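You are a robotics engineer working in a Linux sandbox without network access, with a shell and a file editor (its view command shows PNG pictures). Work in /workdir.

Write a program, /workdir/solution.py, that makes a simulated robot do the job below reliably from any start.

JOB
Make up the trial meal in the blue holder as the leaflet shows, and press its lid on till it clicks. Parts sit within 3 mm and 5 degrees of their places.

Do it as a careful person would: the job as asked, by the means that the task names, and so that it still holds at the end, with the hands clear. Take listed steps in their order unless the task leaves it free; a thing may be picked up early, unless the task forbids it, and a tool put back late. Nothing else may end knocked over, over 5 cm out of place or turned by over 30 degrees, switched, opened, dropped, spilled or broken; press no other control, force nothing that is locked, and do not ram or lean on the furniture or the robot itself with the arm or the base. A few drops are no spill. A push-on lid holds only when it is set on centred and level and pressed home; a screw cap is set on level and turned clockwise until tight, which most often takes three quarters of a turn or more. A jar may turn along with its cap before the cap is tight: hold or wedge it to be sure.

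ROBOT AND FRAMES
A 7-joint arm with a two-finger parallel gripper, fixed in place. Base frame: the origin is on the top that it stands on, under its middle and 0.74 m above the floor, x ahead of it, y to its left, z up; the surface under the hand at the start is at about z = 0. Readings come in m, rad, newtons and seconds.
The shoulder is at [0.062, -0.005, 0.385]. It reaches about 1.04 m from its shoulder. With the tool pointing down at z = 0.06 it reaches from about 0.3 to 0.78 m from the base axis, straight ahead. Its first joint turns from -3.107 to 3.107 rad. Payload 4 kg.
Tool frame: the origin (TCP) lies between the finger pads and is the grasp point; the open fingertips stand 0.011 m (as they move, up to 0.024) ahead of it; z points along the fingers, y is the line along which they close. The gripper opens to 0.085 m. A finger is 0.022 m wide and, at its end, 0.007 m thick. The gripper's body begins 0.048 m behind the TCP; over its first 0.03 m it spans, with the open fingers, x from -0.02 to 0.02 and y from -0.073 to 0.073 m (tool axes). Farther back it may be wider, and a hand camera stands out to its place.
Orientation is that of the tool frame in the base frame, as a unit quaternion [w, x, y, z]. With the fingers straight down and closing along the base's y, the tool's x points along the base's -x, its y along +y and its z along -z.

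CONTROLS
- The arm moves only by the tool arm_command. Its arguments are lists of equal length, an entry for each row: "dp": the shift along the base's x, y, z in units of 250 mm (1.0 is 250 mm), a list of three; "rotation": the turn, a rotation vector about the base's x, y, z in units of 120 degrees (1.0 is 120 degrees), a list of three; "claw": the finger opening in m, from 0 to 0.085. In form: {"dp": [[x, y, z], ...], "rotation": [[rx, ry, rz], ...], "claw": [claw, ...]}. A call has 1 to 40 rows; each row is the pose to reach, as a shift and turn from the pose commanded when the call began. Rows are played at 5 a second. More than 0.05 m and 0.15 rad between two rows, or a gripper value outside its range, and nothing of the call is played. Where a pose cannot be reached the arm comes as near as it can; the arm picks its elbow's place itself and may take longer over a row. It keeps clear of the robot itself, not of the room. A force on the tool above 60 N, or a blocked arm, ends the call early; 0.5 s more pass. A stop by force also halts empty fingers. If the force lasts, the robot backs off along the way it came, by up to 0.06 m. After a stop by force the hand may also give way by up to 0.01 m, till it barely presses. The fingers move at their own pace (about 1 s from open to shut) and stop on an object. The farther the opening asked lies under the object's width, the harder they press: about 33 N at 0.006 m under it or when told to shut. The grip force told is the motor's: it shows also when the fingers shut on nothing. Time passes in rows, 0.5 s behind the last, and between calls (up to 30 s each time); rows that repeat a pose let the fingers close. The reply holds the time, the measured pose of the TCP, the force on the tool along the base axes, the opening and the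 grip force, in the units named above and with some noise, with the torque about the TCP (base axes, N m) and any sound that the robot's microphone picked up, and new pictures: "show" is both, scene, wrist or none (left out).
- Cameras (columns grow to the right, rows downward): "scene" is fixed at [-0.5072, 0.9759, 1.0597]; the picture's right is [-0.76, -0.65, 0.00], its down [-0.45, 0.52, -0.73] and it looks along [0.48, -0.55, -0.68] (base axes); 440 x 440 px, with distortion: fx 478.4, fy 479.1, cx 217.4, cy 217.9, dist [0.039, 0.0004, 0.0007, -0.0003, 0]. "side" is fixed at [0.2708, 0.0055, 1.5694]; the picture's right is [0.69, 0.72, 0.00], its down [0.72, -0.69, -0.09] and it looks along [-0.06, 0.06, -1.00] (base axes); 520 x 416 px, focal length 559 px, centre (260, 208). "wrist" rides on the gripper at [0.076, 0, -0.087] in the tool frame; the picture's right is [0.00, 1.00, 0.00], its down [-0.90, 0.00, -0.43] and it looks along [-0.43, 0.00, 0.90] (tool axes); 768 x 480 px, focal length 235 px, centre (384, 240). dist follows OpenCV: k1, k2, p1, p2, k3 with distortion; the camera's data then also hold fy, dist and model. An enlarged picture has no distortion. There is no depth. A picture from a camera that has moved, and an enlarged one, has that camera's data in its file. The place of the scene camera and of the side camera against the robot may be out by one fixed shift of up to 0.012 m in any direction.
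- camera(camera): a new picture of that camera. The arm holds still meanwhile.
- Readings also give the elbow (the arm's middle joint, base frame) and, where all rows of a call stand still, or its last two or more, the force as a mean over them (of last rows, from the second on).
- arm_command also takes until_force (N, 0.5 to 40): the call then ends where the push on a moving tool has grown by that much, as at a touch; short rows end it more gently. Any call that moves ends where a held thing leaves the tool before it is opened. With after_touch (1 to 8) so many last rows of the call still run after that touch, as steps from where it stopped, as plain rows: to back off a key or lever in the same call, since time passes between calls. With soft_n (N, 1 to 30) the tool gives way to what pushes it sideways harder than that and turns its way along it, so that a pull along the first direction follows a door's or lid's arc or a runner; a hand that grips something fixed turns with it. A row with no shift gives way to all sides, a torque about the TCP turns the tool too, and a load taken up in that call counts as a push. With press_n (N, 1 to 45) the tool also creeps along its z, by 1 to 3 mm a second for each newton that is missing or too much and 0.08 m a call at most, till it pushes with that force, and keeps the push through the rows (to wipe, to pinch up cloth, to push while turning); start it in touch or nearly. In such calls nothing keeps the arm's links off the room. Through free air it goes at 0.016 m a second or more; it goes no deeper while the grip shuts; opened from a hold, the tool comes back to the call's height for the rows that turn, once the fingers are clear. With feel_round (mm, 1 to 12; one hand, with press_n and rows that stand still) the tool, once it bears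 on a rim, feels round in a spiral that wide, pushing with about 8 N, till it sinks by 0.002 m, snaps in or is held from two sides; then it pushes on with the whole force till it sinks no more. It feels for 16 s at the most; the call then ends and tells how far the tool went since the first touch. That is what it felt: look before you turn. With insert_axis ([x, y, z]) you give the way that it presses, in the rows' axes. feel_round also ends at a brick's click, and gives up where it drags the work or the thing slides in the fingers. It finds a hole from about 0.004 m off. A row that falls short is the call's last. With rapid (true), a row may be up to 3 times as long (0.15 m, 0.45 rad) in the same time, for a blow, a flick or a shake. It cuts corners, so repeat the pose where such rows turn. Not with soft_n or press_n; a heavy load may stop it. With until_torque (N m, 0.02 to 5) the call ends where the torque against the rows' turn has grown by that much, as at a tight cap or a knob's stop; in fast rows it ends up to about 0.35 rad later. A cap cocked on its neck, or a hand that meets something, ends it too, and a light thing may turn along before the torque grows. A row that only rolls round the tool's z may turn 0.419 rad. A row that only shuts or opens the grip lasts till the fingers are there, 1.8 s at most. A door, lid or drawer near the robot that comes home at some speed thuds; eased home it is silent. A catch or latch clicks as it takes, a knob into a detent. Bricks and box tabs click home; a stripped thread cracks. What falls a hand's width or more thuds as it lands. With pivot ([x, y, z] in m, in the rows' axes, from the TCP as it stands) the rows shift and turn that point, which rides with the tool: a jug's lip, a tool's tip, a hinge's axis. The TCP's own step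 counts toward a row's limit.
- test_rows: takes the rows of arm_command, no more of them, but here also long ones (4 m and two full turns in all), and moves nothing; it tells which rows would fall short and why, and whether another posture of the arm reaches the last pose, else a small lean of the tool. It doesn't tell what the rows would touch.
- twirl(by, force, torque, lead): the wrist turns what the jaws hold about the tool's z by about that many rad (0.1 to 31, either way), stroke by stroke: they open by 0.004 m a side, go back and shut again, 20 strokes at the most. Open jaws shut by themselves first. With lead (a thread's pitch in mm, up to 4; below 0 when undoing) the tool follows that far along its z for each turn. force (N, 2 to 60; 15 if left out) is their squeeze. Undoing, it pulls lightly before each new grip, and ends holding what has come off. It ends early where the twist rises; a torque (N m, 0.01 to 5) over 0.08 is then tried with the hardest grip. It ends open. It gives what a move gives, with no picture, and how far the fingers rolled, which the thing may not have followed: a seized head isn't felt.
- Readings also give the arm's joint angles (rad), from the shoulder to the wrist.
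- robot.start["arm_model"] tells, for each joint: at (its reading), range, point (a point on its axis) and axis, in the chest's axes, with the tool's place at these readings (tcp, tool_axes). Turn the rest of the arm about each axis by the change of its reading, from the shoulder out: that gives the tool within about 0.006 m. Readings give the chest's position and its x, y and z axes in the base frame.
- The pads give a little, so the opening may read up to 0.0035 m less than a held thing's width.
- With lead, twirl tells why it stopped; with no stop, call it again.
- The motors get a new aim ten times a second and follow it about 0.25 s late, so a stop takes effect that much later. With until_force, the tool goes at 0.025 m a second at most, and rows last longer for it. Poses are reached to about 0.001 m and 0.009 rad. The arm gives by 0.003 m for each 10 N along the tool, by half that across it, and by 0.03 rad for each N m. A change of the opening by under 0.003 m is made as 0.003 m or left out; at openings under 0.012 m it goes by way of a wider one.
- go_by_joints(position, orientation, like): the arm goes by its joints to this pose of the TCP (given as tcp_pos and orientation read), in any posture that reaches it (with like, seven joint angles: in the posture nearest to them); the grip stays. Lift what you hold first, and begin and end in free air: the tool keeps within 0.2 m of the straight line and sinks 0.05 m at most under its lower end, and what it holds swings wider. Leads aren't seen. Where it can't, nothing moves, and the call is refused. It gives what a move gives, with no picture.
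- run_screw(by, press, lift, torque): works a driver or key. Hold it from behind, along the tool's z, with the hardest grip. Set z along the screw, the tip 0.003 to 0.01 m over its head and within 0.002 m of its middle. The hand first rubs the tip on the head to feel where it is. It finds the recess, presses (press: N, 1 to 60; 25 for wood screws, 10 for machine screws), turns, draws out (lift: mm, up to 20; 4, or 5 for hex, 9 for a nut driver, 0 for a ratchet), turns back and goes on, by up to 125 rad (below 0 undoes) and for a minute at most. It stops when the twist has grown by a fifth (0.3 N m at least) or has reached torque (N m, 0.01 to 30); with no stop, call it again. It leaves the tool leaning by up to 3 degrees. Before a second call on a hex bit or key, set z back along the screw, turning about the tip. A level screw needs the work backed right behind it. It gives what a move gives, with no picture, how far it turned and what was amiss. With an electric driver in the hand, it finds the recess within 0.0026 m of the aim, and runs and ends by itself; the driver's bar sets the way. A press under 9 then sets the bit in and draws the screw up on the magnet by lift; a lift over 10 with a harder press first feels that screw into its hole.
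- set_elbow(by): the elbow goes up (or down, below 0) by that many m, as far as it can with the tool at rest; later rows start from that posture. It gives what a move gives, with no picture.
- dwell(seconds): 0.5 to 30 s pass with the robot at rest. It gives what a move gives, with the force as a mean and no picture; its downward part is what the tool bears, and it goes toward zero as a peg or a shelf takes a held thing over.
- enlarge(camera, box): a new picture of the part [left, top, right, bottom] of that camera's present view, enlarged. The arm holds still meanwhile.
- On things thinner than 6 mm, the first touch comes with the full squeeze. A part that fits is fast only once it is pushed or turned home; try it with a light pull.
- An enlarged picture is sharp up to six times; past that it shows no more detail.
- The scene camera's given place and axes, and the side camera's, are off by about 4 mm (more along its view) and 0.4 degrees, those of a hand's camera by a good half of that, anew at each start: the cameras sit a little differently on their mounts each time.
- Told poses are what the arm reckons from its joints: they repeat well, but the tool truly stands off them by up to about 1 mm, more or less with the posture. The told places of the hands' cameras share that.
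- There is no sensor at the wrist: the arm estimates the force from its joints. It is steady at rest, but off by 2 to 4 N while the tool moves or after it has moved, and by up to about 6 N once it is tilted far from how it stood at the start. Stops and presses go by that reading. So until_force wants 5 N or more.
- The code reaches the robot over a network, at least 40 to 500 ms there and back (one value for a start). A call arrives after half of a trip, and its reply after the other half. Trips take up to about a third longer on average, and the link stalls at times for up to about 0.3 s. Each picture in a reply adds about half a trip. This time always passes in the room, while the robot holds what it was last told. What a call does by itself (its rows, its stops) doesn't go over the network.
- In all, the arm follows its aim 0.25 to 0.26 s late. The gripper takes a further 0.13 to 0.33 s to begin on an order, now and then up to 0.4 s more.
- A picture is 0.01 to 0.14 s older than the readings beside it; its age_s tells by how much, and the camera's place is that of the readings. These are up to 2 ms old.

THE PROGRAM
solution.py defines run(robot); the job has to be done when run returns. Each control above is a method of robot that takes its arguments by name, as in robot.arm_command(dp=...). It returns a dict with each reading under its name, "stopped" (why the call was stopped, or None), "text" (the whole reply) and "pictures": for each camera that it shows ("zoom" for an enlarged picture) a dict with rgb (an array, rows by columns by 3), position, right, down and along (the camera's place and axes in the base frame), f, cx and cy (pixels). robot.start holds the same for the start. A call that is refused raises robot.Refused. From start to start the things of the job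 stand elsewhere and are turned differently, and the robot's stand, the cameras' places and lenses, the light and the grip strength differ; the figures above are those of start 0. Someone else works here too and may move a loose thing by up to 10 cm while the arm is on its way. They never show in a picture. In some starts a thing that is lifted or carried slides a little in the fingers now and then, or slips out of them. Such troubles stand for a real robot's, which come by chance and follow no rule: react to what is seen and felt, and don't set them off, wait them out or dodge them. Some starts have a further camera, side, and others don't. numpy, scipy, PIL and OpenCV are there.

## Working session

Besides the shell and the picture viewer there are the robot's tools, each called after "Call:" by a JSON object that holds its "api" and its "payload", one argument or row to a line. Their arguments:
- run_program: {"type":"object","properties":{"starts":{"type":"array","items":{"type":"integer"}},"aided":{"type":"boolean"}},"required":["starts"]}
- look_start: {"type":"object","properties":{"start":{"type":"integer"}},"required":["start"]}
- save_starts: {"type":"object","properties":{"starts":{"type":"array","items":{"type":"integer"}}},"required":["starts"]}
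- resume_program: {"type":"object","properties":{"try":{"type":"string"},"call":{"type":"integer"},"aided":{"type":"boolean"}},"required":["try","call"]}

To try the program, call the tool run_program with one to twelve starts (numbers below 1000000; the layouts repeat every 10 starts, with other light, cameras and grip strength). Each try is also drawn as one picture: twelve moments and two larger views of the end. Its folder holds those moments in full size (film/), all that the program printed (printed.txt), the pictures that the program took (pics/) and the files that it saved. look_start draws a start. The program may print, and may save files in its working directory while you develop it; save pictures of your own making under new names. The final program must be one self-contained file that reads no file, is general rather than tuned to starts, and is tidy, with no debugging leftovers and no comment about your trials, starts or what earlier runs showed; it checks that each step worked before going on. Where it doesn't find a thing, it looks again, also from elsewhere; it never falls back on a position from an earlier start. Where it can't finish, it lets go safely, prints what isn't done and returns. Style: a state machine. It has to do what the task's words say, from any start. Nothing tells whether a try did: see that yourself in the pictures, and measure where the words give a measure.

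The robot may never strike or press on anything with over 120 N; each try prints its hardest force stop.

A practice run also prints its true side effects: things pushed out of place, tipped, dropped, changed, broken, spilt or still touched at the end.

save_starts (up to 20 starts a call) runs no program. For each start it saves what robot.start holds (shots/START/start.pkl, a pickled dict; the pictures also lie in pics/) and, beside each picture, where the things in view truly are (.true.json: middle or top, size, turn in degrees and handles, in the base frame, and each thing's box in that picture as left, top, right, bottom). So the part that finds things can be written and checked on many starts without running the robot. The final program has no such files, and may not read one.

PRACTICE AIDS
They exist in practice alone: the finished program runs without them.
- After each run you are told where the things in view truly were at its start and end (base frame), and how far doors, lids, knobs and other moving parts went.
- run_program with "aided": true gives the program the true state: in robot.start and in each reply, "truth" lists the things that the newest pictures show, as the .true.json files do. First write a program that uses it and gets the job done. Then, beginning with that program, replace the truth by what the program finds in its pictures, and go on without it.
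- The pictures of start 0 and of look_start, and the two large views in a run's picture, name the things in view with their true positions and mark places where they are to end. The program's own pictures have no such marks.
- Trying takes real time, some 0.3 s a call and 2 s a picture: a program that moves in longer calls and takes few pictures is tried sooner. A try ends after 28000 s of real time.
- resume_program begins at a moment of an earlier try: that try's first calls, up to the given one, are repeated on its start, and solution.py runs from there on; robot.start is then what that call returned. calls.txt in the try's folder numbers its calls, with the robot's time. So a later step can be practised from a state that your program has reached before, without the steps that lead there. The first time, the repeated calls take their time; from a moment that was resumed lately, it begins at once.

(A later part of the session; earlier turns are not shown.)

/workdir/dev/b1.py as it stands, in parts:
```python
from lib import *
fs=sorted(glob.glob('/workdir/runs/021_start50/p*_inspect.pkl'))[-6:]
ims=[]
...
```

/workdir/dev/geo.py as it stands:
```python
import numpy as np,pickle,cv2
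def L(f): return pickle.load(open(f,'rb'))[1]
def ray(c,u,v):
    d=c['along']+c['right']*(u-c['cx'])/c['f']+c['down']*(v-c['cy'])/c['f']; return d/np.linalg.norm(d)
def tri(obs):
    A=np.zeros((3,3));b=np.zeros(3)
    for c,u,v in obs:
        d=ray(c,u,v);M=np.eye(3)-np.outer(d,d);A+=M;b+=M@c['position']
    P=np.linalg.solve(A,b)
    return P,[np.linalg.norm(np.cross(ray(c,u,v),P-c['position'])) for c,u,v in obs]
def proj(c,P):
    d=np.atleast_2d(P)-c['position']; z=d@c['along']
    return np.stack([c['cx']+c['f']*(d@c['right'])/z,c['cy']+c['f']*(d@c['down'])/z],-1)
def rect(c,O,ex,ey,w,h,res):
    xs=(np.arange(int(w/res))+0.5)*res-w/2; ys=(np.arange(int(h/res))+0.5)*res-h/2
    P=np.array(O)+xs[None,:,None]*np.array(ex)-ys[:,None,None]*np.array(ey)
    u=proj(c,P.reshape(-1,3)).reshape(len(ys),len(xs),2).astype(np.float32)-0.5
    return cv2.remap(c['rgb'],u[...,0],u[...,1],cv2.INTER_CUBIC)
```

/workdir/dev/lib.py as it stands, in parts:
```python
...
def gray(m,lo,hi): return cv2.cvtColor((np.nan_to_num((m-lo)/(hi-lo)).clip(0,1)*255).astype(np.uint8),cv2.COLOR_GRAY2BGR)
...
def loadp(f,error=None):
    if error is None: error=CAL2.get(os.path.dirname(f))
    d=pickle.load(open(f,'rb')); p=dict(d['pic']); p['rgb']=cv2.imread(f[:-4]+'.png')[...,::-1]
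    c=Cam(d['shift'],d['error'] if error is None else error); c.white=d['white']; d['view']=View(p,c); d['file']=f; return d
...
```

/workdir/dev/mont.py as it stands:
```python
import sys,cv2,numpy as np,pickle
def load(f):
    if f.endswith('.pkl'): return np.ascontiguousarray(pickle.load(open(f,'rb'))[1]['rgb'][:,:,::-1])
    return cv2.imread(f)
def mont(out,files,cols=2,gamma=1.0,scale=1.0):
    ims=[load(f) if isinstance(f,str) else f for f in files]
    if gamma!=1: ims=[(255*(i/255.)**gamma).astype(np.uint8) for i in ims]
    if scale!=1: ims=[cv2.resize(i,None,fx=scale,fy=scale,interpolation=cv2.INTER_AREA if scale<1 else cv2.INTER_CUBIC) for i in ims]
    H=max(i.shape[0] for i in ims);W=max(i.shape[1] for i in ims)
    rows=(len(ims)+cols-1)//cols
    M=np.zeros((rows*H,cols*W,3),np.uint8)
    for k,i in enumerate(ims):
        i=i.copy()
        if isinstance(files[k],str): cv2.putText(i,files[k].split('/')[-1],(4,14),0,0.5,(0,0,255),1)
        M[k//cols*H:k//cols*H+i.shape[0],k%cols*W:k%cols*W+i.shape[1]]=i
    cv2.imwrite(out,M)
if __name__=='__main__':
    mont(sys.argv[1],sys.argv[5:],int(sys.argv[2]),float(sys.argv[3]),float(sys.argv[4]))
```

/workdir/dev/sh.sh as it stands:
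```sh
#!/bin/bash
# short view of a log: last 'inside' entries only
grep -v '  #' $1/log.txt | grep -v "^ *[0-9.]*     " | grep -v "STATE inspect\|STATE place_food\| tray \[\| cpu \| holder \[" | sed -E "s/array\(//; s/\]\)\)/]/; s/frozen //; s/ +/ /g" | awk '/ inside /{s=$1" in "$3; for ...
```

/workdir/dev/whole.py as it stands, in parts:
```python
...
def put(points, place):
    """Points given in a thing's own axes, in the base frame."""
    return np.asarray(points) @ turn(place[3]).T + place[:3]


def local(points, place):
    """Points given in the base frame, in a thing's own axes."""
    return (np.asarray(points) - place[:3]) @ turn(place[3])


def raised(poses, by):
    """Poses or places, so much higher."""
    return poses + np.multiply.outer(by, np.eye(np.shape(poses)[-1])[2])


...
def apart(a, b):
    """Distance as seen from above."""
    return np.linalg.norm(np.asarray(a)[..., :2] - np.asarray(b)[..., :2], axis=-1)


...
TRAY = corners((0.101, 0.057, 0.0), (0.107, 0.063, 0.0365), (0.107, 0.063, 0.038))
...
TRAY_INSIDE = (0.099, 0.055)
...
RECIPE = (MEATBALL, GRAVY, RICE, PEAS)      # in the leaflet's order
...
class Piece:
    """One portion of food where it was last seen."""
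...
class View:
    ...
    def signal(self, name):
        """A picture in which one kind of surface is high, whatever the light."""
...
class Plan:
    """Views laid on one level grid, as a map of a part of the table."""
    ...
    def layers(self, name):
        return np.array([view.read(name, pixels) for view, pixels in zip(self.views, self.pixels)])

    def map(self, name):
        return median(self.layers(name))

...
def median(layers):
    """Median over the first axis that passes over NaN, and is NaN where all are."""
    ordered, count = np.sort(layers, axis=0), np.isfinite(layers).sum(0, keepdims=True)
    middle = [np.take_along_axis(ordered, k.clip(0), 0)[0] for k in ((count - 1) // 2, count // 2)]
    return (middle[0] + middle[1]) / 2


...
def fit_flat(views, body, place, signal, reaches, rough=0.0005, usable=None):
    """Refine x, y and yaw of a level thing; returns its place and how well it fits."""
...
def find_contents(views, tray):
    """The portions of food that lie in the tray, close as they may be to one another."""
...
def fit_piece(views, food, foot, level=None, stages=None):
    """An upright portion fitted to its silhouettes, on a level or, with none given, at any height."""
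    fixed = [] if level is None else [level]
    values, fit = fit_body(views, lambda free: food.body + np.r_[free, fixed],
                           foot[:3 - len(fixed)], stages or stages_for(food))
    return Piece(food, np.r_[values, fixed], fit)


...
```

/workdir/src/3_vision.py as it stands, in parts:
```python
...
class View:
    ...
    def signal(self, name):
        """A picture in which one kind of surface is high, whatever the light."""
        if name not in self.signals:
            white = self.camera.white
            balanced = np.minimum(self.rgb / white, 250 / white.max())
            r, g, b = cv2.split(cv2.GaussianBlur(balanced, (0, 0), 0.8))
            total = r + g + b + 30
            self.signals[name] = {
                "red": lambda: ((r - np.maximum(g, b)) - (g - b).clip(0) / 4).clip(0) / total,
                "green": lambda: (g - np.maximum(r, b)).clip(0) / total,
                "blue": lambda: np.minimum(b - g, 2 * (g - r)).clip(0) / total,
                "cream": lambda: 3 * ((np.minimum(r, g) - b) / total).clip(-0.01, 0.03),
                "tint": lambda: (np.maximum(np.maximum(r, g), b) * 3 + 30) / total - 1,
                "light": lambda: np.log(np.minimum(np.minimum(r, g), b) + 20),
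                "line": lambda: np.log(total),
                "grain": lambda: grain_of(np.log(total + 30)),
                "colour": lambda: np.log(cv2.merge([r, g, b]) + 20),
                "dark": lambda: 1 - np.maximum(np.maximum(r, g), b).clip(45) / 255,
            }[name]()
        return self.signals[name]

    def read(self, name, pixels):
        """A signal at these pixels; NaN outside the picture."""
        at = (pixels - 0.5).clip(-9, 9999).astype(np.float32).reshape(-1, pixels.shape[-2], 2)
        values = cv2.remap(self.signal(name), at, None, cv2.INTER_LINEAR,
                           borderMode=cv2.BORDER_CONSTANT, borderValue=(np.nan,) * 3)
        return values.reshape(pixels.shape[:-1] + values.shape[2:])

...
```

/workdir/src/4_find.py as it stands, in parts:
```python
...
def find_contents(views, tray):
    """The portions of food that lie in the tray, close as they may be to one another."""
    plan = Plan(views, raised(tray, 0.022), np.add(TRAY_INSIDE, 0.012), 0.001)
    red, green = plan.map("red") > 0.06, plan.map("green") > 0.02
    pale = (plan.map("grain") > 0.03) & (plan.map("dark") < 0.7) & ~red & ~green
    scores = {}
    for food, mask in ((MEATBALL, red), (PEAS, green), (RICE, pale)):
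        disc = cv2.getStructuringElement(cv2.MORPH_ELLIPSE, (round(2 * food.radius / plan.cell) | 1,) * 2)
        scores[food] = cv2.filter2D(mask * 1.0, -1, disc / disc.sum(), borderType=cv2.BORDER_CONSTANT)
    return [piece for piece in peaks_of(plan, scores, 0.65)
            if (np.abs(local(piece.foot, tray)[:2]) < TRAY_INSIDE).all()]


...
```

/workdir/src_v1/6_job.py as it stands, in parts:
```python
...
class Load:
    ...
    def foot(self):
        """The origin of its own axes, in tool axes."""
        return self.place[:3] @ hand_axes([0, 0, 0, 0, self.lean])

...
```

View /workdir/v/b1.png

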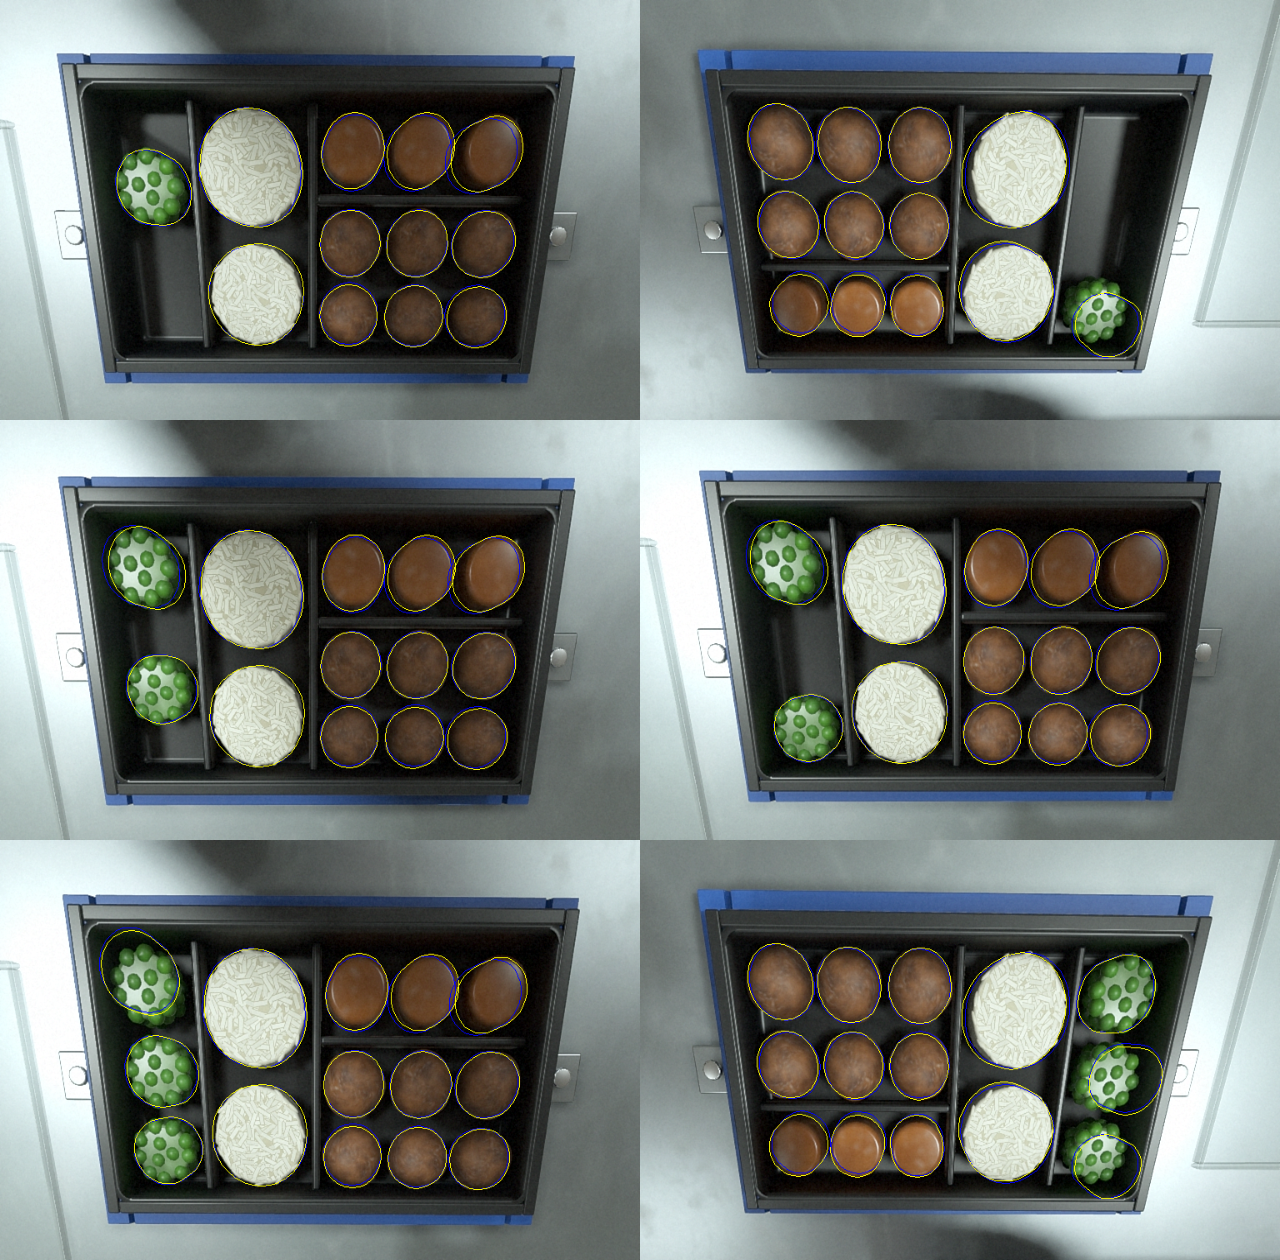

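```bash
cd /workdir/dev; cat > b2.py <<'E'
from lib import *
# pea pictures over many starts: show rgb | green signal
ims=[]
for r in sorted(glob.glob('/workdir/runs/01[56]_start*')+glob.glob('/workdir/runs/021_start*')):
    fs=sorted(glob.glob(r+'/p*_inspect.pkl'))
    if not fs: continue
    d=loadp(fs[-1]); v=d['view']; tr=d['tray']
    if not any('pea' in t['name'] and apart(t['centre'],tr)<0.1 for t in d['truth']): continue
    plan=Plan([v],np.r_[put((0.08,0,0.022),tr),tr[3]],(0.03,0.068),0.0006)
    rgb=np.nan_to_num(np.exp(plan.layers('colour')[0])-20).clip(0,255)
    a=(255*(rgb/255)**0.7)[...,::-1].astype(np.uint8).copy(); cv2.putText(a,r[-2:],(2,12),0,0.45,(0,0,255))
    ims.append(np.vstack([a,gray(plan.map('green'),0,0.25)]))
print(len(ims)); n=(len(ims)+1)//2; ims+= [ims[0]*0]*(2*n-len(ims))
cv2.imwrite('/workdir/v/b2.png',np.vstack([np.hstack(ims[:n]),np.hstack(ims[n:])]))
E
python3 b2.py
```

```text
11
```

View /workdir/v/b2.png

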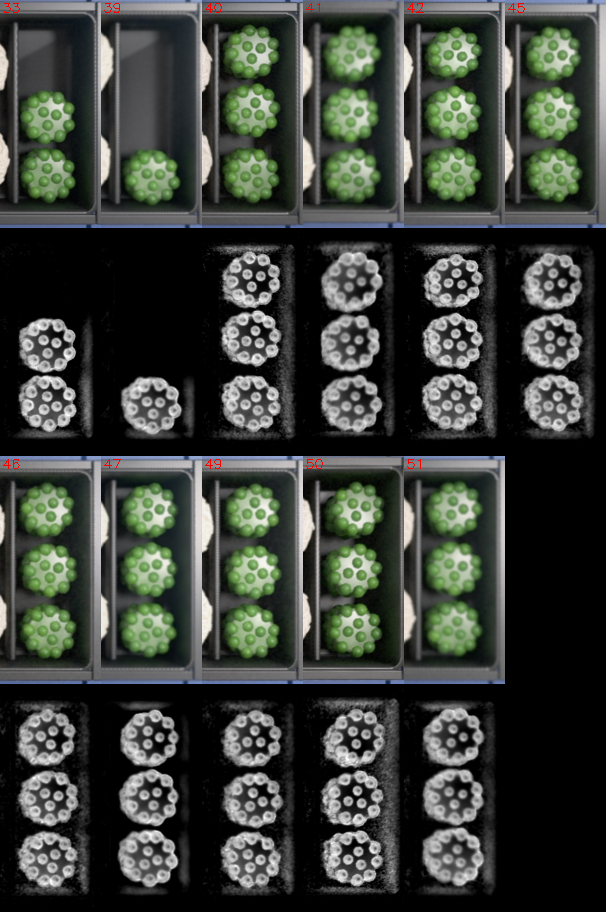

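```bash
cd /workdir/dev; cat > b3.py <<'E'
from lib import *
import whole as W
from collections import defaultdict
only=os.environ.get('ONLY')
E=defaultdict(list); bad=[]
for r in sorted(glob.glob('/workdir/runs/01[56]_start*')+glob.glob('/workdir/runs/02[1]_start*')+glob.glob('/workdir/runs/03?_start*')):
    fs=sorted(glob.glob(r+'/p*_inspect.pkl'))
    for f in fs[::int(os.environ.get('STEP',1))]:
        m=pickle.load(open(f,'rb'))
        if not m['truth']: continue
        tr=m['tray']
        T=[t for t in m['truth'] if (np.abs(local(np.array(t['centre']),tr)[:2])<TRAY_INSIDE).all() and any(x.name in t['name'] for x in RECIPE)]
        if only and not any(only in t['name'] for t in T): continue
        d=loadp(f); v=d['view']
        tray,fit=fit_flat([v],TRAY,tr,'dark',(0.005,0.002))
        P=W.find_contents([v],tray)
        if len(P)!=len(T): bad.append((f[-34:],'count',len(P),len(T)))
        for p in P:
            if not T: continue
            t=min(T,key=lambda t:apart(t['centre'],p.foot)); fd=next(x for x in RECIPE if x.name in t['name'])
            if only and only not in fd.name: continue
            if fd.signal!=p.food.signal: bad.append((f[-34:],'kind',fd.name,p.food.name)); continue
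            q=W.fit_inside([v],Piece(fd,p.foot),tray) if hasattr(W,'fit_inside') else fit_piece([v],fd,p.foot,0.012,[(fd.signal.replace('grain','light'),0.005),('colour',0.0025)])
            e0,e=(p.foot[:2]-t['centre'][:2])*1000,(q.foot[:2]-t['centre'][:2])*1000
            E[fd.name].append((np.hypot(*e0),np.hypot(*e),q.score,p.score))
            if np.hypot(*e)>2 : bad.append((f[-34:],fd.name,e0.round(1),e.round(1),round(q.score,2),t['centre'][2],t['tilt']))
for k,e in E.items():
    e=np.array(e); print(k,len(e),'first',np.percentile(e[:,0],[50,95,100]),'fit',np.percentile(e[:,1],[50,95,100]),'score',np.percentile(e[:,2],[0,5,50]),'peak',np.percentile(e[:,3],[0,5,50]))
for b in bad[:40]: print(*b)
E
time python3 b3.py
```

```text
meatball 1650 first [0.903 2.152 9.019] fit [ 0.913  1.919 10.291] score [0.575 0.683 0.858] peak [0.888 0.91  0.927]
gravy pellet 446 first [1.404 3.64  4.244] fit [0.841 1.499 2.763] score [0.575 0.694 0.817] peak [0.894 0.91  0.937]
rice portion 181 first [1.005 2.125 6.951] fit [0.697 1.61  8.191] score [0.508 0.733 0.975] peak [0.884 0.92  0.951]
pea portion 107 first [ 1.314  2.577 12.54 ] fit [ 0.906  2.035 13.553] score [0.442 0.588 0.7  ] peak [0.85  0.869 0.917]
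runs/015_start32/p0331_inspect.pkl count 10 11
runs/015_start32/p0331_inspect.pkl rice portion [ 0.  -6.7] [ 4.7 -6.5] 0.51 0.048 0
runs/015_start32/p0361_inspect.pkl count 10 11
runs/015_start32/p0361_inspect.pkl rice portion [-0.3 -6.9] [ 4.4 -6.9] 0.53 0.048 0
runs/015_start33/p0189_inspect.pkl meatball [ 1.1 -0.3] [1.6 1.4] 0.78 0.027 0
runs/015_start33/p0189_inspect.pkl meatball [1.1 1.7] [2.3 1.1] 0.8 0.027 0
runs/015_start33/p0242_inspect.pkl meatball [0.2 0.3] [1.4 1.9] 0.8 0.027 0
runs/015_start33/p0242_inspect.pkl meatball [0.2 1.3] [0.6 2. ] 0.83 0.027 0
runs/015_start33/p0262_inspect.pkl meatball [0.3 0.2] [1.5 1.8] 0.78 0.027 0
runs/015_start33/p0262_inspect.pkl gravy pellet [0.2 0.3] [-0.6  2.4] 0.69 0.022 0
runs/015_start33/p0282_inspect.pkl meatball [0.5 0.2] [1.7 1.8] 0.77 0.027 0
runs/015_start33/p0282_inspect.pkl meatball [0.5 1.3] [0.8 2. ] 0.8 0.027 0
runs/015_start33/p0300_inspect.pkl meatball [0.5 0.3] [1.7 1.9] 0.78 0.027 0
runs/015_start33/p0324_inspect.pkl meatball [0.6 0.1] [1.8 1.7] 0.81 0.027 0
runs/015_start33/p0351_inspect.pkl meatball [0.4 0.1] [1.5 1.6] 0.77 0.027 0
runs/015_start33/p0369_inspect.pkl meatball [0.3 0.1] [1.5 1.6] 0.79 0.027 0
runs/015_start33/p0396_inspect.pkl meatball [0.4 0.2] [1.5 1.7] 0.8 0.027 0
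runs/015_start33/p0414_inspect.pkl meatball [0.1 0.3] [1.3 1.8] 0.8 0.027 0
runs/015_start34/p0067_inspect.pkl meatball [-2.2 -0.8] [-2.3 -0.2] 0.81 0.027 0
runs/015_start34/p0089_inspect.pkl meatball [-2.1 -2.7] [-1.9 -0.6] 0.76 0.027 0
runs/015_start34/p0089_inspect.pkl meatball [-1.  -0.7] [-0.8 -2. ] 0.79 0.027 2
runs/015_start34/p0158_inspect.pkl meatball [-2.3 -0.8] [-2.3  0.2] 0.72 0.027 0
runs/015_start34/p0158_inspect.pkl meatball [-2.2 -0.8] [-2.1 -0.2] 0.73 0.027 0
runs/015_start34/p0179_inspect.pkl meatball [ 0.1 -1.8] [-0.1 -2.7] 0.67 0.027 0
runs/015_start34/p0179_inspect.pkl meatball [-2.1 -2.8] [-2.  -0.7] 0.76 0.027 0
runs/015_start34/p0179_inspect.pkl meatball [-1.  -0.8] [-0.6 -1.9] 0.65 0.027 1
runs/015_start34/p0204_inspect.pkl meatball [-0.1 -1.1] [-0.5 -2.6] 0.6 0.027 0
runs/015_start34/p0204_inspect.pkl meatball [-2.1 -2.1] [-0.3 -2.1] 0.85 0.028 13
runs/015_start34/p0204_inspect.pkl meatball [-2.2 -3.1] [-2.2 -0.8] 0.72 0.027 0
runs/015_start34/p0204_inspect.pkl meatball [-1.2 -1.1] [-0.9 -2. ] 0.67 0.027 1
runs/015_start34/p0222_inspect.pkl gravy pellet [-0.9 -1.2] [-2.2 -0.9] 0.74 0.022 0
runs/015_start34/p0243_inspect.pkl gravy pellet [-0.7 -2.2] [-2. -1.] 0.8 0.022 0
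runs/015_start34/p0265_inspect.pkl rice portion [-0.7 -2.8] [-0.4 -2.1] 0.97 0.024 0
runs/015_start34/p0265_inspect.pkl gravy pellet [-0.9 -2. ] [-1.6 -1.7] 0.75 0.022 0
runs/015_start34/p0265_inspect.pkl meatball [ 0.1 -0.9] [ 0.1 -2.5] 0.6 0.027 0
runs/015_start34/p0265_inspect.pkl meatball [-2.  -2.8] [-2.  -0.6] 0.75 0.027 0
runs/015_start34/p0265_inspect.pkl gravy pellet [-0.9 -2. ] [-2.3 -1.2] 0.7 0.022 0
runs/015_start34/p0265_inspect.pkl meatball [-0.9 -0.8] [-0.5 -1.9] 0.66 0.027 1
runs/015_start34/p0287_inspect.pkl rice portion [-0.7 -3.1] [-0.3 -2.5] 0.92 0.024 0
runs/015_start34/p0287_inspect.pkl gravy pellet [-0.8 -2.3] [-1.4 -2. ] 0.76 0.022 0
real	0m48.277s
user	0m46.433s
sys	0m1.802s
```

```bash
cd /workdir; python3 - <<'E'
import re
def sub(f,a,b,n=1):
    s=open(f).read(); assert s.count(a)>=1,(f,a); open(f,'w').write(s.replace(a,b))
sub('src/3_vision.py','''"green": lambda: (g - np.maximum(r, b)).clip(0) / total,''','''"green": lambda: (g - np.maximum(r, b)).clip(0) / total.clip(250),''')
sub('src/4_find.py','''    red, green = plan.map("red") > 0.06, plan.map("green") > 0.02
''','''    red, green = plan.map("red") > 0.06, (plan.map("green") > 0.02) & (plan.map("dark") < 0.81)
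    green = ndimage.binary_fill_holes(green)
''')
s=open('dev/b3.py').read()
s=s.replace("glob.glob('/workdir/runs/01[56]_start*')","glob.glob('/workdir/runs/01[6]_start*')")
open('dev/b3.py','w').write(s)
E
cd dev; ONLY=pea python3 b3.py; python3 b2.py
```

```text
pea portion 99 first [0.929 1.863 2.634] fit [0.859 1.803 2.387] score [0.533 0.608 0.708] peak [0.83  0.85  0.903]
runs/021_start42/p0544_inspect.pkl pea portion [-0.3  1.4] [-0.4  2.2] 0.69 0.023 0
runs/021_start42/p0556_inspect.pkl pea portion [-0.3  1.3] [-0.5  2.2] 0.7 0.023 0
runs/021_start42/p0572_inspect.pkl pea portion [-0.4  1.5] [-0.4  2.4] 0.73 0.023 0
runs/021_start47/p0432_inspect.pkl count 11 12
runs/021_start47/p0523_inspect.pkl count 11 13
11
```

View /workdir/v/b2.png

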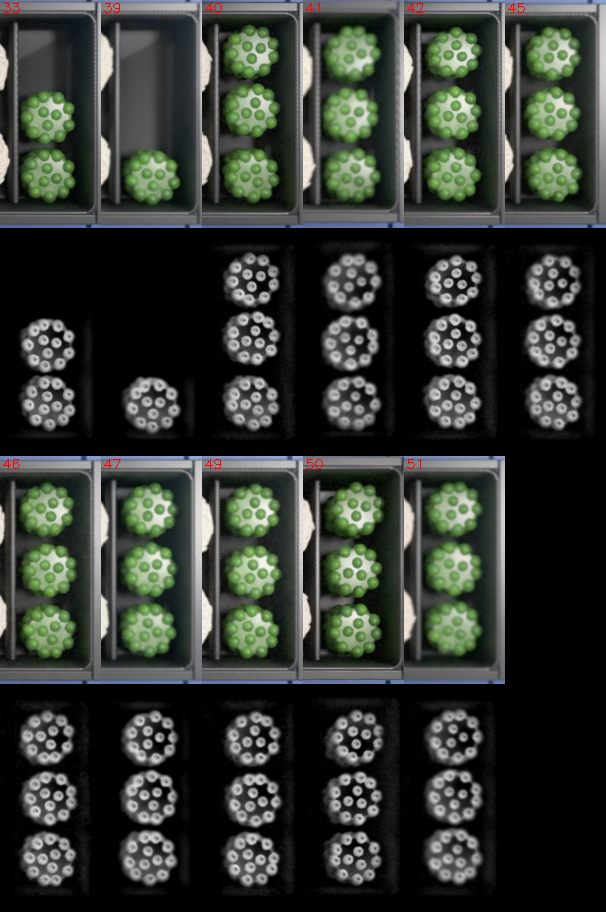

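```bash
cd /workdir/dev; python3 b3.py | grep -v "meatball \[" ; cat > b4.py <<'E'
from lib import *
ims=[]
for f in ['021_start47/p0432_inspect','021_start47/p0523_inspect','021_start51/'+sorted(os.listdir('/workdir/runs/021_start51'),key=lambda n:(n.endswith('inspect.pkl'),n))[-1][:-4]]:
    d=loadp('/workdir/runs/'+f+'.pkl'); v=d['view']; tr=d['tray']
    plan=Plan([v], raised(tr, 0.022), np.add(TRAY_INSIDE, 0.012), 0.0005)
    rgb=np.nan_to_num(np.exp(plan.layers('colour')[0])-20).clip(0,255)
    ims.append(np.hstack([rgb[...,::-1].astype(np.uint8),gray(plan.map('grain'),0,0.13)]))
cv2.imwrite('/workdir/v/b4.png',np.vstack(ims))
E
python3 b4.py; ./sh.sh ../runs/021_start47 | sed -n '/rice/,$p' | head -70
```

```text
meatball 1306 first [0.892 1.945 3.489] fit [0.868 1.659 2.588] score [0.575 0.692 0.867] peak [0.888 0.909 0.926]
gravy pellet 365 first [1.428 3.644 4.244] fit [0.847 1.448 1.811] score [0.575 0.7   0.817] peak [0.894 0.91  0.936]
rice portion 153 first [0.932 2.    2.846] fit [0.645 1.504 2.16 ] score [0.7   0.733 0.975] peak [0.884 0.919 0.951]
pea portion 99 first [0.929 1.863 2.634] fit [0.859 1.803 2.387] score [0.533 0.608 0.708] peak [0.83  0.85  0.903]
runs/021_start42/p0251_inspect.pkl count 7 8
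runs/021_start42/p0544_inspect.pkl pea portion [-0.3  1.4] [-0.4  2.2] 0.69 0.023 0
runs/021_start42/p0556_inspect.pkl pea portion [-0.3  1.3] [-0.5  2.2] 0.7 0.023 0
runs/021_start42/p0572_inspect.pkl pea portion [-0.4  1.5] [-0.4  2.4] 0.73 0.023 0
runs/021_start45/p0357_inspect.pkl rice portion [-2.3 -1.5] [-1.6 -1.2] 1.0 0.024 0
runs/021_start45/p0401_inspect.pkl rice portion [-2.3 -1.7] [-1.5 -1.4] 0.99 0.024 0
runs/021_start45/p0450_inspect.pkl rice portion [-2.5 -1.2] [-2.  -0.9] 1.0 0.024 0
runs/021_start47/p0226_inspect.pkl count 6 7
runs/021_start47/p0432_inspect.pkl count 11 12
runs/021_start47/p0523_inspect.pkl count 11 13
 988.4 STATE fetch_food ('rice portion', [ 0.1809, -0.0279, 0. ]
 993.5 piece [ 0.1809 -0.0279 0. ] [0. 0.] err [-72.1 469.1] z 0.0 tilt 0 yaw -90.0 k 3122 lean -18 foot None
 993.5 STATE survey 
1065.2 in 9
1065.2 STATE fetch_food ('rice portion', [ 0.2489, -0.493 , 0. ]
1084.2 piece [ 0.253 -0.4967 0. ] [0. 0.] err [-0. 0.3] z 0.058 tilt 0 yaw -90.0 k 3122 lean 8 foot [0.0024 0. 0.0388]
1095.5 carry_food off [0.0, 0.0] drop 2.5 hd 105 lean 8
1095.5 slide -0.1
1105.2 in 10 r0[0.2,-0.0]
1105.2 STATE fetch_food ('rice portion', [ 0.1809, -0.0279, 0. ]
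1111.3 piece [ 0.1809 -0.0279 0. ] [0. 0.] err [-89.1 3.1] z 0.012 tilt 0 yaw -44.0 k 3122 lean -18 foot None
1111.3 STATE fetch_food ('rice portion', [ 0.1816, -0.5529, 0. ]
1133.4 piece [ 0.1766 -0.5538 0. ] [0. 0.] err [0.6 0.2] z 0.058 tilt 0 yaw 14.0 k 3122 lean 8 foot [0.0021 0. 0.0388]
1138.2 carry_food off [0.0, 0.0] drop 2.5 hd 75 lean 8
1138.2 slide 0.0
1147.8 in 11 r1[0.4,0.4]
1147.8 STATE fetch_food ('pea portion', [ 0.1989, -0.462 , 0. ]
1171.8 piece [ 0.1955 -0.4526 0. ] [0. 0.] err [ 0.5 -0.6] z 0.058 tilt 0 yaw 112.0 k 3122 lean 20 foot [0.0044 0. 0.0349]
1177.3 carry_food off [0.0, 17.0] drop 0.5 hd 165 lean 20
1177.3 slide 0.5
1188.7 in 12 p0[0.8,17.5]?0.60
1188.7 STATE nudge ('pea portion', [ 0.2411, -0.0715, 0.012 ]
1221.3 in 11 p0[0.7,0.5]
1221.3 STATE survey 
1286.4 in 12
1286.4 STATE fetch_food ('pea portion', [-0.0797, -0.4075, 0. ]
1312.5 piece [-0.0847 -0.4069 0. ] [0. 0.] err [ 0.3 -0.9] z 0.058 tilt 0 yaw -160.0 k 3122 lean 20 foot [0.0033 0. 0.0339]
1315.9 TROUBLE place_food stopped in row 13: the held thing left the tool; the commanded pose is now the measured one
1315.9 STATE recover ('pea portion', [-0.0847, -0.4069, 0. ]
1317.6 STATE survey ('pea portion', [-0.0847, -0.4069, 0. ]
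1385.7 in 12
1385.7 STATE fetch_food ('pea portion', [ 0.0602, -0.2752, 0. ]
1406.6 piece [ 0.0604 -0.2732 0.01 ] [0. 0.] err [-0.6 -0.2] z 0.058 tilt 0 yaw -133.0 k 3122 lean 20 foot [0.0037 0. 0.0336]
1417.5 carry_food off [0.0, -23.0] drop 0.5 hd -180 lean 20
1417.5 slide 0.8
1428.5 in 11 p1[1.5,-23.0]
1428.5 STATE fetch_food ('rice portion', [ 0.1809, -0.0244, 0. ]
1435.1 piece [ 0.1809 -0.0244 0. ] [0. 0.] err [-89.1 6.6] z 0.012 tilt 0 yaw -44.0 k 3122 lean -18 foot None
1435.1 STATE survey 
1502.5 in 13
1502.5 STATE nudge ('pea portion', [ 0.2634, -0.095 , 0.012 ]
1531.6 in 13 p1[1.5,1.2]
1531.6 STATE nudge ('pea portion', [ 0.2801, -0.112 , 0.012 ]
1566.8 in 13 p1[-0.8,-0.4]
1566.8 STATE fetch_food ('pea portion', [ 0.3022, -0.387 , 0. ]
1588.7 piece [ 0.2998 -0.388 0. ] [0. 0.] err [-0.2 -0. ] z 0.058 tilt 0 yaw -165.0 k 3122 lean 12 foot [0.0033 0. 0.0367]
1593.2 carry_food off [0.0, 0.0] drop 12.5 hd 165 lean 12
1593.2 slide 0.6
1603.5 in 14 p0[0.9,0.3]?0.58 p2[0.2,0.1]
1603.5 STATE fetch_lid 
1634.2 STATE press_lid 
1645.1 slide 0.3
1652.5 lower_flat 1.7
1657.7 STATE check_lid 
1661.4 STATE finish 
```

View /workdir/v/b4.png

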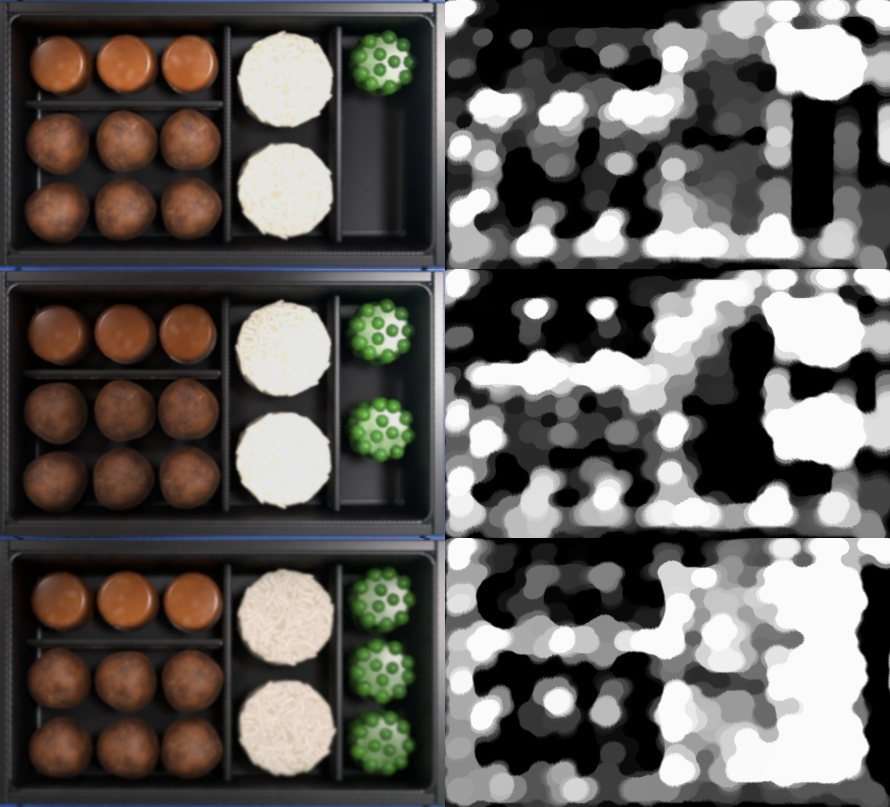

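```bash
cd /workdir/dev; cat > b5.py <<'E'
from lib import *
for r in sorted(glob.glob('/workdir/runs/01[456]_start*')+glob.glob('/workdir/runs/021_start*')):
    fs=sorted(glob.glob(r+'/p*_inspect.pkl')); fl=[]; ri=[]; gr=[]
    for f in fs:
        d=loadp(f); v=d['view']; tr=d['tray']
        plan=Plan([v], raised(tr, 0.022), TRAY_INSIDE, 0.002)
        dark=plan.map('dark'); free=np.ones(dark.shape,bool)
        for t in d['truth']:
            if any(x.name in t['name'] for x in RECIPE):
                dd=apart(plan.points,t['centre']); free&=dd>(0.032 if 'rice' in t['name'] else 0.023)
                if 'rice' in t['name'] and (dd<0.018).sum()>200: ri.append(np.median(dark[dd<0.018])); gr.append(np.median(plan.map('grain')[dd<0.018]))
        m=ndimage.uniform_filter(np.where(free,dark,1),9); fl.append(m.min())
    if fs: print(r[-11:],'floor',np.round(min(fl),2),'rice',np.round([min(ri),max(ri)],2) if ri else '', np.round(min(gr),3) if gr else '')
ims=[]
for f in ['021_start42/p0251_inspect','021_start47/p0226_inspect']:
    d=loadp('/workdir/runs/'+f+'.pkl'); ims.append(np.ascontiguousarray(d['view'].rgb[...,::-1].astype(np.uint8)))
    print([(t['name'],t['centre']) for t in d['truth'] if apart(t['centre'],d['tray'])<0.12])
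mont('/workdir/v/b5.png',ims,2,0.8,0.7)
E
python3 b5.py
```

```text
014_start30 floor 0.57 rice [0.12 0.14] 0.128
014_start31 floor 0.73 rice [0.08 0.23] 0.055
015_start32 floor 0.69 rice [0.18 0.23] 0.128
015_start33 floor 0.52 rice [0.08 0.22] 0.128
015_start34 floor 0.7 rice [0.11 0.16] 0.128
015_start35 floor 0.74 rice  
015_start36 floor 0.69 rice  
015_start37 floor 0.75 rice  
015_start38 floor 0.75 rice  
015_start39 floor 0.71 rice [0.1  0.15] 0.058
016_start40 floor 0.58 rice [0.06 0.35] 0.128
016_start41 floor 0.72 rice [0.07 0.14] 0.074
021_start42 floor 0.52 rice [0.07 0.38] 0.087
021_start43 floor 0.62 rice  
021_start44 floor 0.76 rice  
021_start45 floor 0.72 rice [0.06 0.16] 0.128
021_start46 floor 0.72 rice [0.06 0.28] 0.108
021_start47 floor 0.69 rice [0.1  0.12] 0.0
021_start49 floor 0.67 rice [0.06 0.13] 0.059
021_start50 floor 0.57 rice [0.1  0.32] 0.128
021_start51 floor 0.75 rice [0.1  0.25] 0.091
[('four-part tray', [0.24, 0.201, 0.027]), ('frozen meatball', [0.278, 0.25, 0.027]), ('frozen meatball', [0.278, 0.217, 0.027]), ('frozen meatball', [0.243, 0.283, 0.027]), ('frozen meatball', [0.244, 0.249, 0.027]), ('frozen meatball', [0.243, 0.217, 0.027]), ('frozen meatball', [0.278, 0.283, 0.027]), ('gravy pellet', [0.185, 0.222, 0.166]), ('gravy pellet', [0.204, 0.283, 0.022])]
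[('four-part tray', [0.312, -0.028, 0.027]), ('frozen meatball', [0.398, 0.002, 0.027]), ('frozen meatball', [0.349, -0.044, 0.027]), ('frozen meatball', [0.373, 0.027, 0.027]), ('frozen meatball', [0.373, -0.021, 0.027]), ('frozen meatball', [0.325, -0.02, 0.027]), ('frozen meatball', [0.348, 0.002, 0.027]), ('gravy pellet', [0.296, 0.014, 0.203])]
```

View /workdir/v/b5.png

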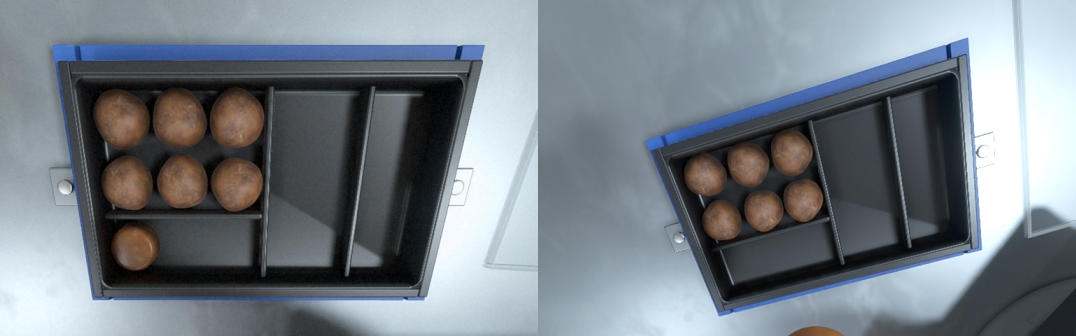

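```bash
cd /workdir; grep -n -B22 -A28 "p0251_inspect" runs/021_start42/log.txt | cut -c1-200 | sed -E 's/q \[[^]]*\]//'; echo; grep -n -B14 -A16 "p0226_inspect" runs/021_start47/log.txt | cut -c1-200 | sed -E 's/q \[[^]]*\]//'
```

```text
349- 536.4   #238 go_ 0  [-0.1337, -0.3354, 0.5231] w 0.026 1.5 F [-0.1, -0.9, 1.9]    
350- 539.1   #239 arm 10  [0.0926, -0.3686, 0.5372] w 0.026 2.0 F [-0.1, -0.5, 1.7]    
351- 539.1   #240 PIC p0240_survey
352- 542.6   #241 arm 12  [0.363, -0.2115, 0.5367] w 0.026 1.2 F [-0.8, 0.5, 0.7]    
353- 542.6   #242 PIC p0242_survey
354- 546.1   #243 arm 12  [0.4176, 0.096, 0.5372] w 0.026 1.5 F [-0.3, 0.2, 1.0]    
355- 546.1   #244 PIC p0244_survey
356- 549.8   #245 go_ 0  [0.4171, 0.0957, 0.5367] w 0.026 2.0 F [0.0, 0.5, 0.9]    
357- 552.5   #246 arm 10  [0.2974, 0.2836, 0.5371] w 0.026 1.9 F [-1.4, -0.3, 1.5]    
358- 552.5   #247 PIC p0247_survey
359- 555.4   #248 arm 9  [0.1262, 0.3733, 0.5299] w 0.026 2.1 F [0.5, -0.5, 0.8]    
360- 555.4   #249 PIC p0249_survey
361- 555.4  holder [0.2399 0.2012 0.     4.7089] err [-0.0007 -0.0009  0.0003  0.0006  0.0021  0.0003] leaflet [0.4739 0.1963 0.     4.6077] tray [0.2398 0.2012 0.008  4.7102] lid [ 0.294  -0.0347  0.
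362- 555.4     pea portion [ 0.0736 -0.1832  0.    ] 0.103 err [ 7.6 -2.2] z 0.0 tilt 0 yaw 144.0
363- 555.4     gravy pellet [ 0.4911 -0.1672  0.    ] 0.102 err [1.1 2.8] z 0.0 tilt 0 yaw 18.0
364- 555.4     pea portion [ 0.208  -0.3462  0.    ] 0.094 err [2.  0.8] z 0.0 tilt 0 yaw 173.0
365- 555.4     pea portion [ 0.2557 -0.2864  0.    ] 0.089 err [4.7 2.6] z 0.0 tilt 0 yaw 35.0
366- 555.4     rice portion [ 0.1811 -0.1586  0.    ] 0.088 err [-0.9  3.4] z 0.01 tilt 0 yaw -23.0
367- 555.4     rice portion [-0.0515 -0.1878  0.    ] 0.023 err [-233.5  -25.8] z 0.01 tilt 0 yaw -23.0
368- 555.4  cpu 5.0
369- 555.4 STATE inspect ('gravy pellet', array([ 0.3915, -0.1491,  0.0098]))
370- 563.5   #250 arm 15  [0.1851, 0.2223, 0.1915] w 0.026 1.9 F [0.0, -0.6, 2.5]    
371: 563.5   #251 PIC p0251_inspect
372- 563.5  tray [-1.   0.1] 0.1 err [-0.   1.2] z 0.008 tilt 0 yaw -90.0
373- 563.5  inside 7 m0[0.2, -0.1] m1[0.3, -0.5] m2[0.7, 0.6] m3[0.4, 0.5] m4[-0.0, 0.8] m5[0.4, 0.9] g0[-0.1, 0.5]
374- 563.5 STATE fetch_food ('gravy pellet', array([ 0.4911, -0.1672,  0.    ]))
375- 568.4   #252 arm 18  [0.4262, -0.1296, 0.1128] w 0.026 1.8 F [-1.1, 0.7, 0.9]    
376- 568.4   #253 PIC p0253_fetch_food
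377- 572.3   #254 arm 6  [0.4907, -0.1694, 0.0922] w 0.0461 0.0 F [-1.7, 1.4, 1.8]    
378- 572.3   #255 PIC p0255_fetch_food
379- 572.3    red_food gravy pellet truth gravy pellet scores 0.73 0.99 redness 0.405
380- 576.3   #256 arm 4  [0.4899, -0.1699, 0.0599] w 0.0456 0.1 F [-1.6, 1.1, 2.6]    
381- 577.3   #257 arm 1  [0.49, -0.1699, 0.0601] w 0.0456 0.1 F [-1.6, 1.3, 2.7]    
382- 578.8   #258 arm 4  [0.4909, -0.1689, 0.0591] w 0.0456 0.0 F [-2.2, 1.5, 1.5]    
383- 579.7   #259 arm 1  [0.4911, -0.169, 0.0592] w 0.0456 0.1 F [-2.1, 1.6, 1.4]    
384- 581.2   #260 arm 4  [0.4903, -0.1698, 0.0593] w 0.0456 0.0 F [-1.6, 1.6, 0.4]    
385- 582.1   #261 arm 1  [0.4904, -0.1698, 0.0593] w 0.0456 0.2 F [-1.6, 1.5, 0.4]    
386- 583.8   #262 arm 5 {'until_force': 6.0} [0.4903, -0.169, 0.0347] w 0.0456 0.1 F [-0.3, 0.4, 0.0]    
387- 585.7   #263 arm 3  [0.4906, -0.1701, 0.0351] w 0.0272 4.2 F [-1.2, -0.2, 0.9]    
388- 587.6   #264 arm 6  [0.4905, -0.1697, 0.0932] w 0.0272 3.6 F [-1.5, -0.1, 0.2]    
389- 587.6  piece [ 0.4904 -0.1696  0.    ] [0. 0.] err [0.4 0.4] z 0.058 tilt 0 yaw 19.0 k 2265 lean 0 foot [-0.0005  0.      0.0351]
390- 587.6  cpu 4.0
391- 587.6 STATE place_food ('gravy pellet', array([ 0.4904, -0.1696,  0.    ]))
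392- 592.2   #265 arm 19  [0.2038, 0.2174, 0.0928] w 0.0272 3.9 F [-0.4, 0.1, 1.8]    
393- 593.1   #266 arm 1  [0.204, 0.2174, 0.0928] w 0.0272 4.5 F [-0.4, 0.0, 1.9]    
394- 594.6   #267 arm 4  [0.2049, 0.2175, 0.0926] w 0.0272 4.1 F [-0.7, 0.0, 2.0]    
395- 595.5   #268 arm 1  [0.2049, 0.2175, 0.0926] w 0.0272 4.0 F [-0.6, -0.1, 1.9]    
396- 597.0   #269 arm 4  [0.2039, 0.2171, 0.0937] w 0.0272 4.2 F [-0.7, 0.5, 2.0]    
397- 598.0   #270 arm 1  [0.2039, 0.217, 0.0937] w 0.0272 4.0 F [-0.6, 0.4, 2.0]    
398- 598.0    carry_food off [0.0, 0.0] drop 6.5 hd 90 lean -0
399- 598.0   #271 PIC p0271_place_food

317- 722.0   #220 go_ 0  [0.4167, 0.0958, 0.5374] w 0.0271 1.4 F [2.3, -0.6, -0.5]    
318- 724.9   #221 arm 10  [0.2983, 0.2836, 0.5361] w 0.0271 1.2 F [1.6, -0.7, -0.7]    
319- 724.9   #222 PIC p0222_survey
320- 728.7   #223 arm 9  [0.1257, 0.373, 0.5293] w 0.0271 1.0 F [1.6, 0.1, 1.2]    
321- 728.7   #224 PIC p0224_survey
322- 728.7  holder [ 0.3118 -0.0282  0.      3.9249] err [-0.0016 -0.0006 -0.0008  0.0061 -0.0014  0.0002] leaflet [ 0.4768 -0.1685  0.      4.0143] tray [ 0.3117 -0.0287  0.008   3.9186] lid [ 0.1762
323- 728.7     gravy pellet [ 0.0444 -0.2557  0.    ] 0.148 err [ 1.4 -2.7] z 0.01 tilt 0 yaw -145.0
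324- 728.7     gravy pellet [ 0.1714 -0.3726  0.    ] 0.131 err [-0.6 -1.6] z 0.01 tilt 0 yaw 22.0
325- 728.7     pea portion [ 0.1924 -0.454   0.    ] 0.104 err [-2.6 -2. ] z 0.0 tilt 0 yaw 112.0
326- 728.7     pea portion [ 0.3004 -0.3888  0.    ] 0.101 err [ 1.4 -0.8] z 0.0 tilt 0 yaw -165.0
327- 728.7     pea portion [-0.0797 -0.4075  0.    ] 0.085 err [ 5.3 -0.5] z 0.0 tilt 0 yaw -160.0
328- 728.7  cpu 5.4
329- 728.7 STATE inspect ('gravy pellet', array([-0.096 , -0.1513, -0.0002]))
330- 750.4   #225 arm 23  [0.2953, 0.0152, 0.2304] w 0.0271 1.4 F [1.2, -0.5, 0.8]    
331: 750.4   #226 PIC p0226_inspect
332- 750.4  tray [0.8 0.2] -0.3 err [-0.7 -0.9] z 0.008 tilt 0 yaw -135.0
333- 750.4  inside 6 m0[-0.4, 0.4] m1[-0.4, -0.6] m2[0.8, -0.2] m3[-0.5, 1.4] m4[-0.1, -0.3] m5[0.1, -0.0]
334- 750.4 STATE fetch_food ('gravy pellet', array([ 0.0444, -0.2557,  0.    ]))
335- 756.1   #227 arm 20  [0.1005, -0.2553, 0.0986] w 0.0271 1.1 F [2.6, 0.1, -0.1]    
336- 756.1   #228 PIC p0228_fetch_food
337- 764.8   #229 arm 16  [0.0438, -0.2561, 0.0907] w 0.0459 0.1 F [2.2, -1.5, 0.4]    
338- 764.8   #230 PIC p0230_fetch_food
339- 764.8    red_food gravy pellet truth gravy pellet scores 0.74 0.97 redness 0.378
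340- 775.1   #231 arm 4  [0.0437, -0.2566, 0.0658] w 0.0459 0.0 F [1.9, 0.3, -0.2]    
341- 777.0   #232 arm 5 {'until_force': 6.0} [0.0439, -0.2565, 0.0415] w 0.0459 0.2 F [1.6, -0.4, 1.0]    
342- 779.1   #233 arm 3  [0.0439, -0.2565, 0.0417] w 0.0277 3.4 F [1.6, -0.3, 1.1]    
343- 781.4   #234 arm 6  [0.0438, -0.2563, 0.0892] w 0.0277 3.7 F [1.5, -1.0, -0.2]    
344- 781.4  piece [ 0.0434 -0.2534  0.01  ] [0. 0.] err [-0.6 -0.4] z 0.058 tilt 0 yaw -145.0 k 3192 lean 8 foot [0.0013 0.     0.0318]
345- 781.4  cpu 3.7
346- 781.4 STATE place_food ('gravy pellet', array([ 0.0434, -0.2534,  0.01  ]))
347- 786.3   #235 arm 18  [0.3288, 0.0347, 0.0893] w 0.0277 3.7 F [1.6, -1.0, 0.0]    
```

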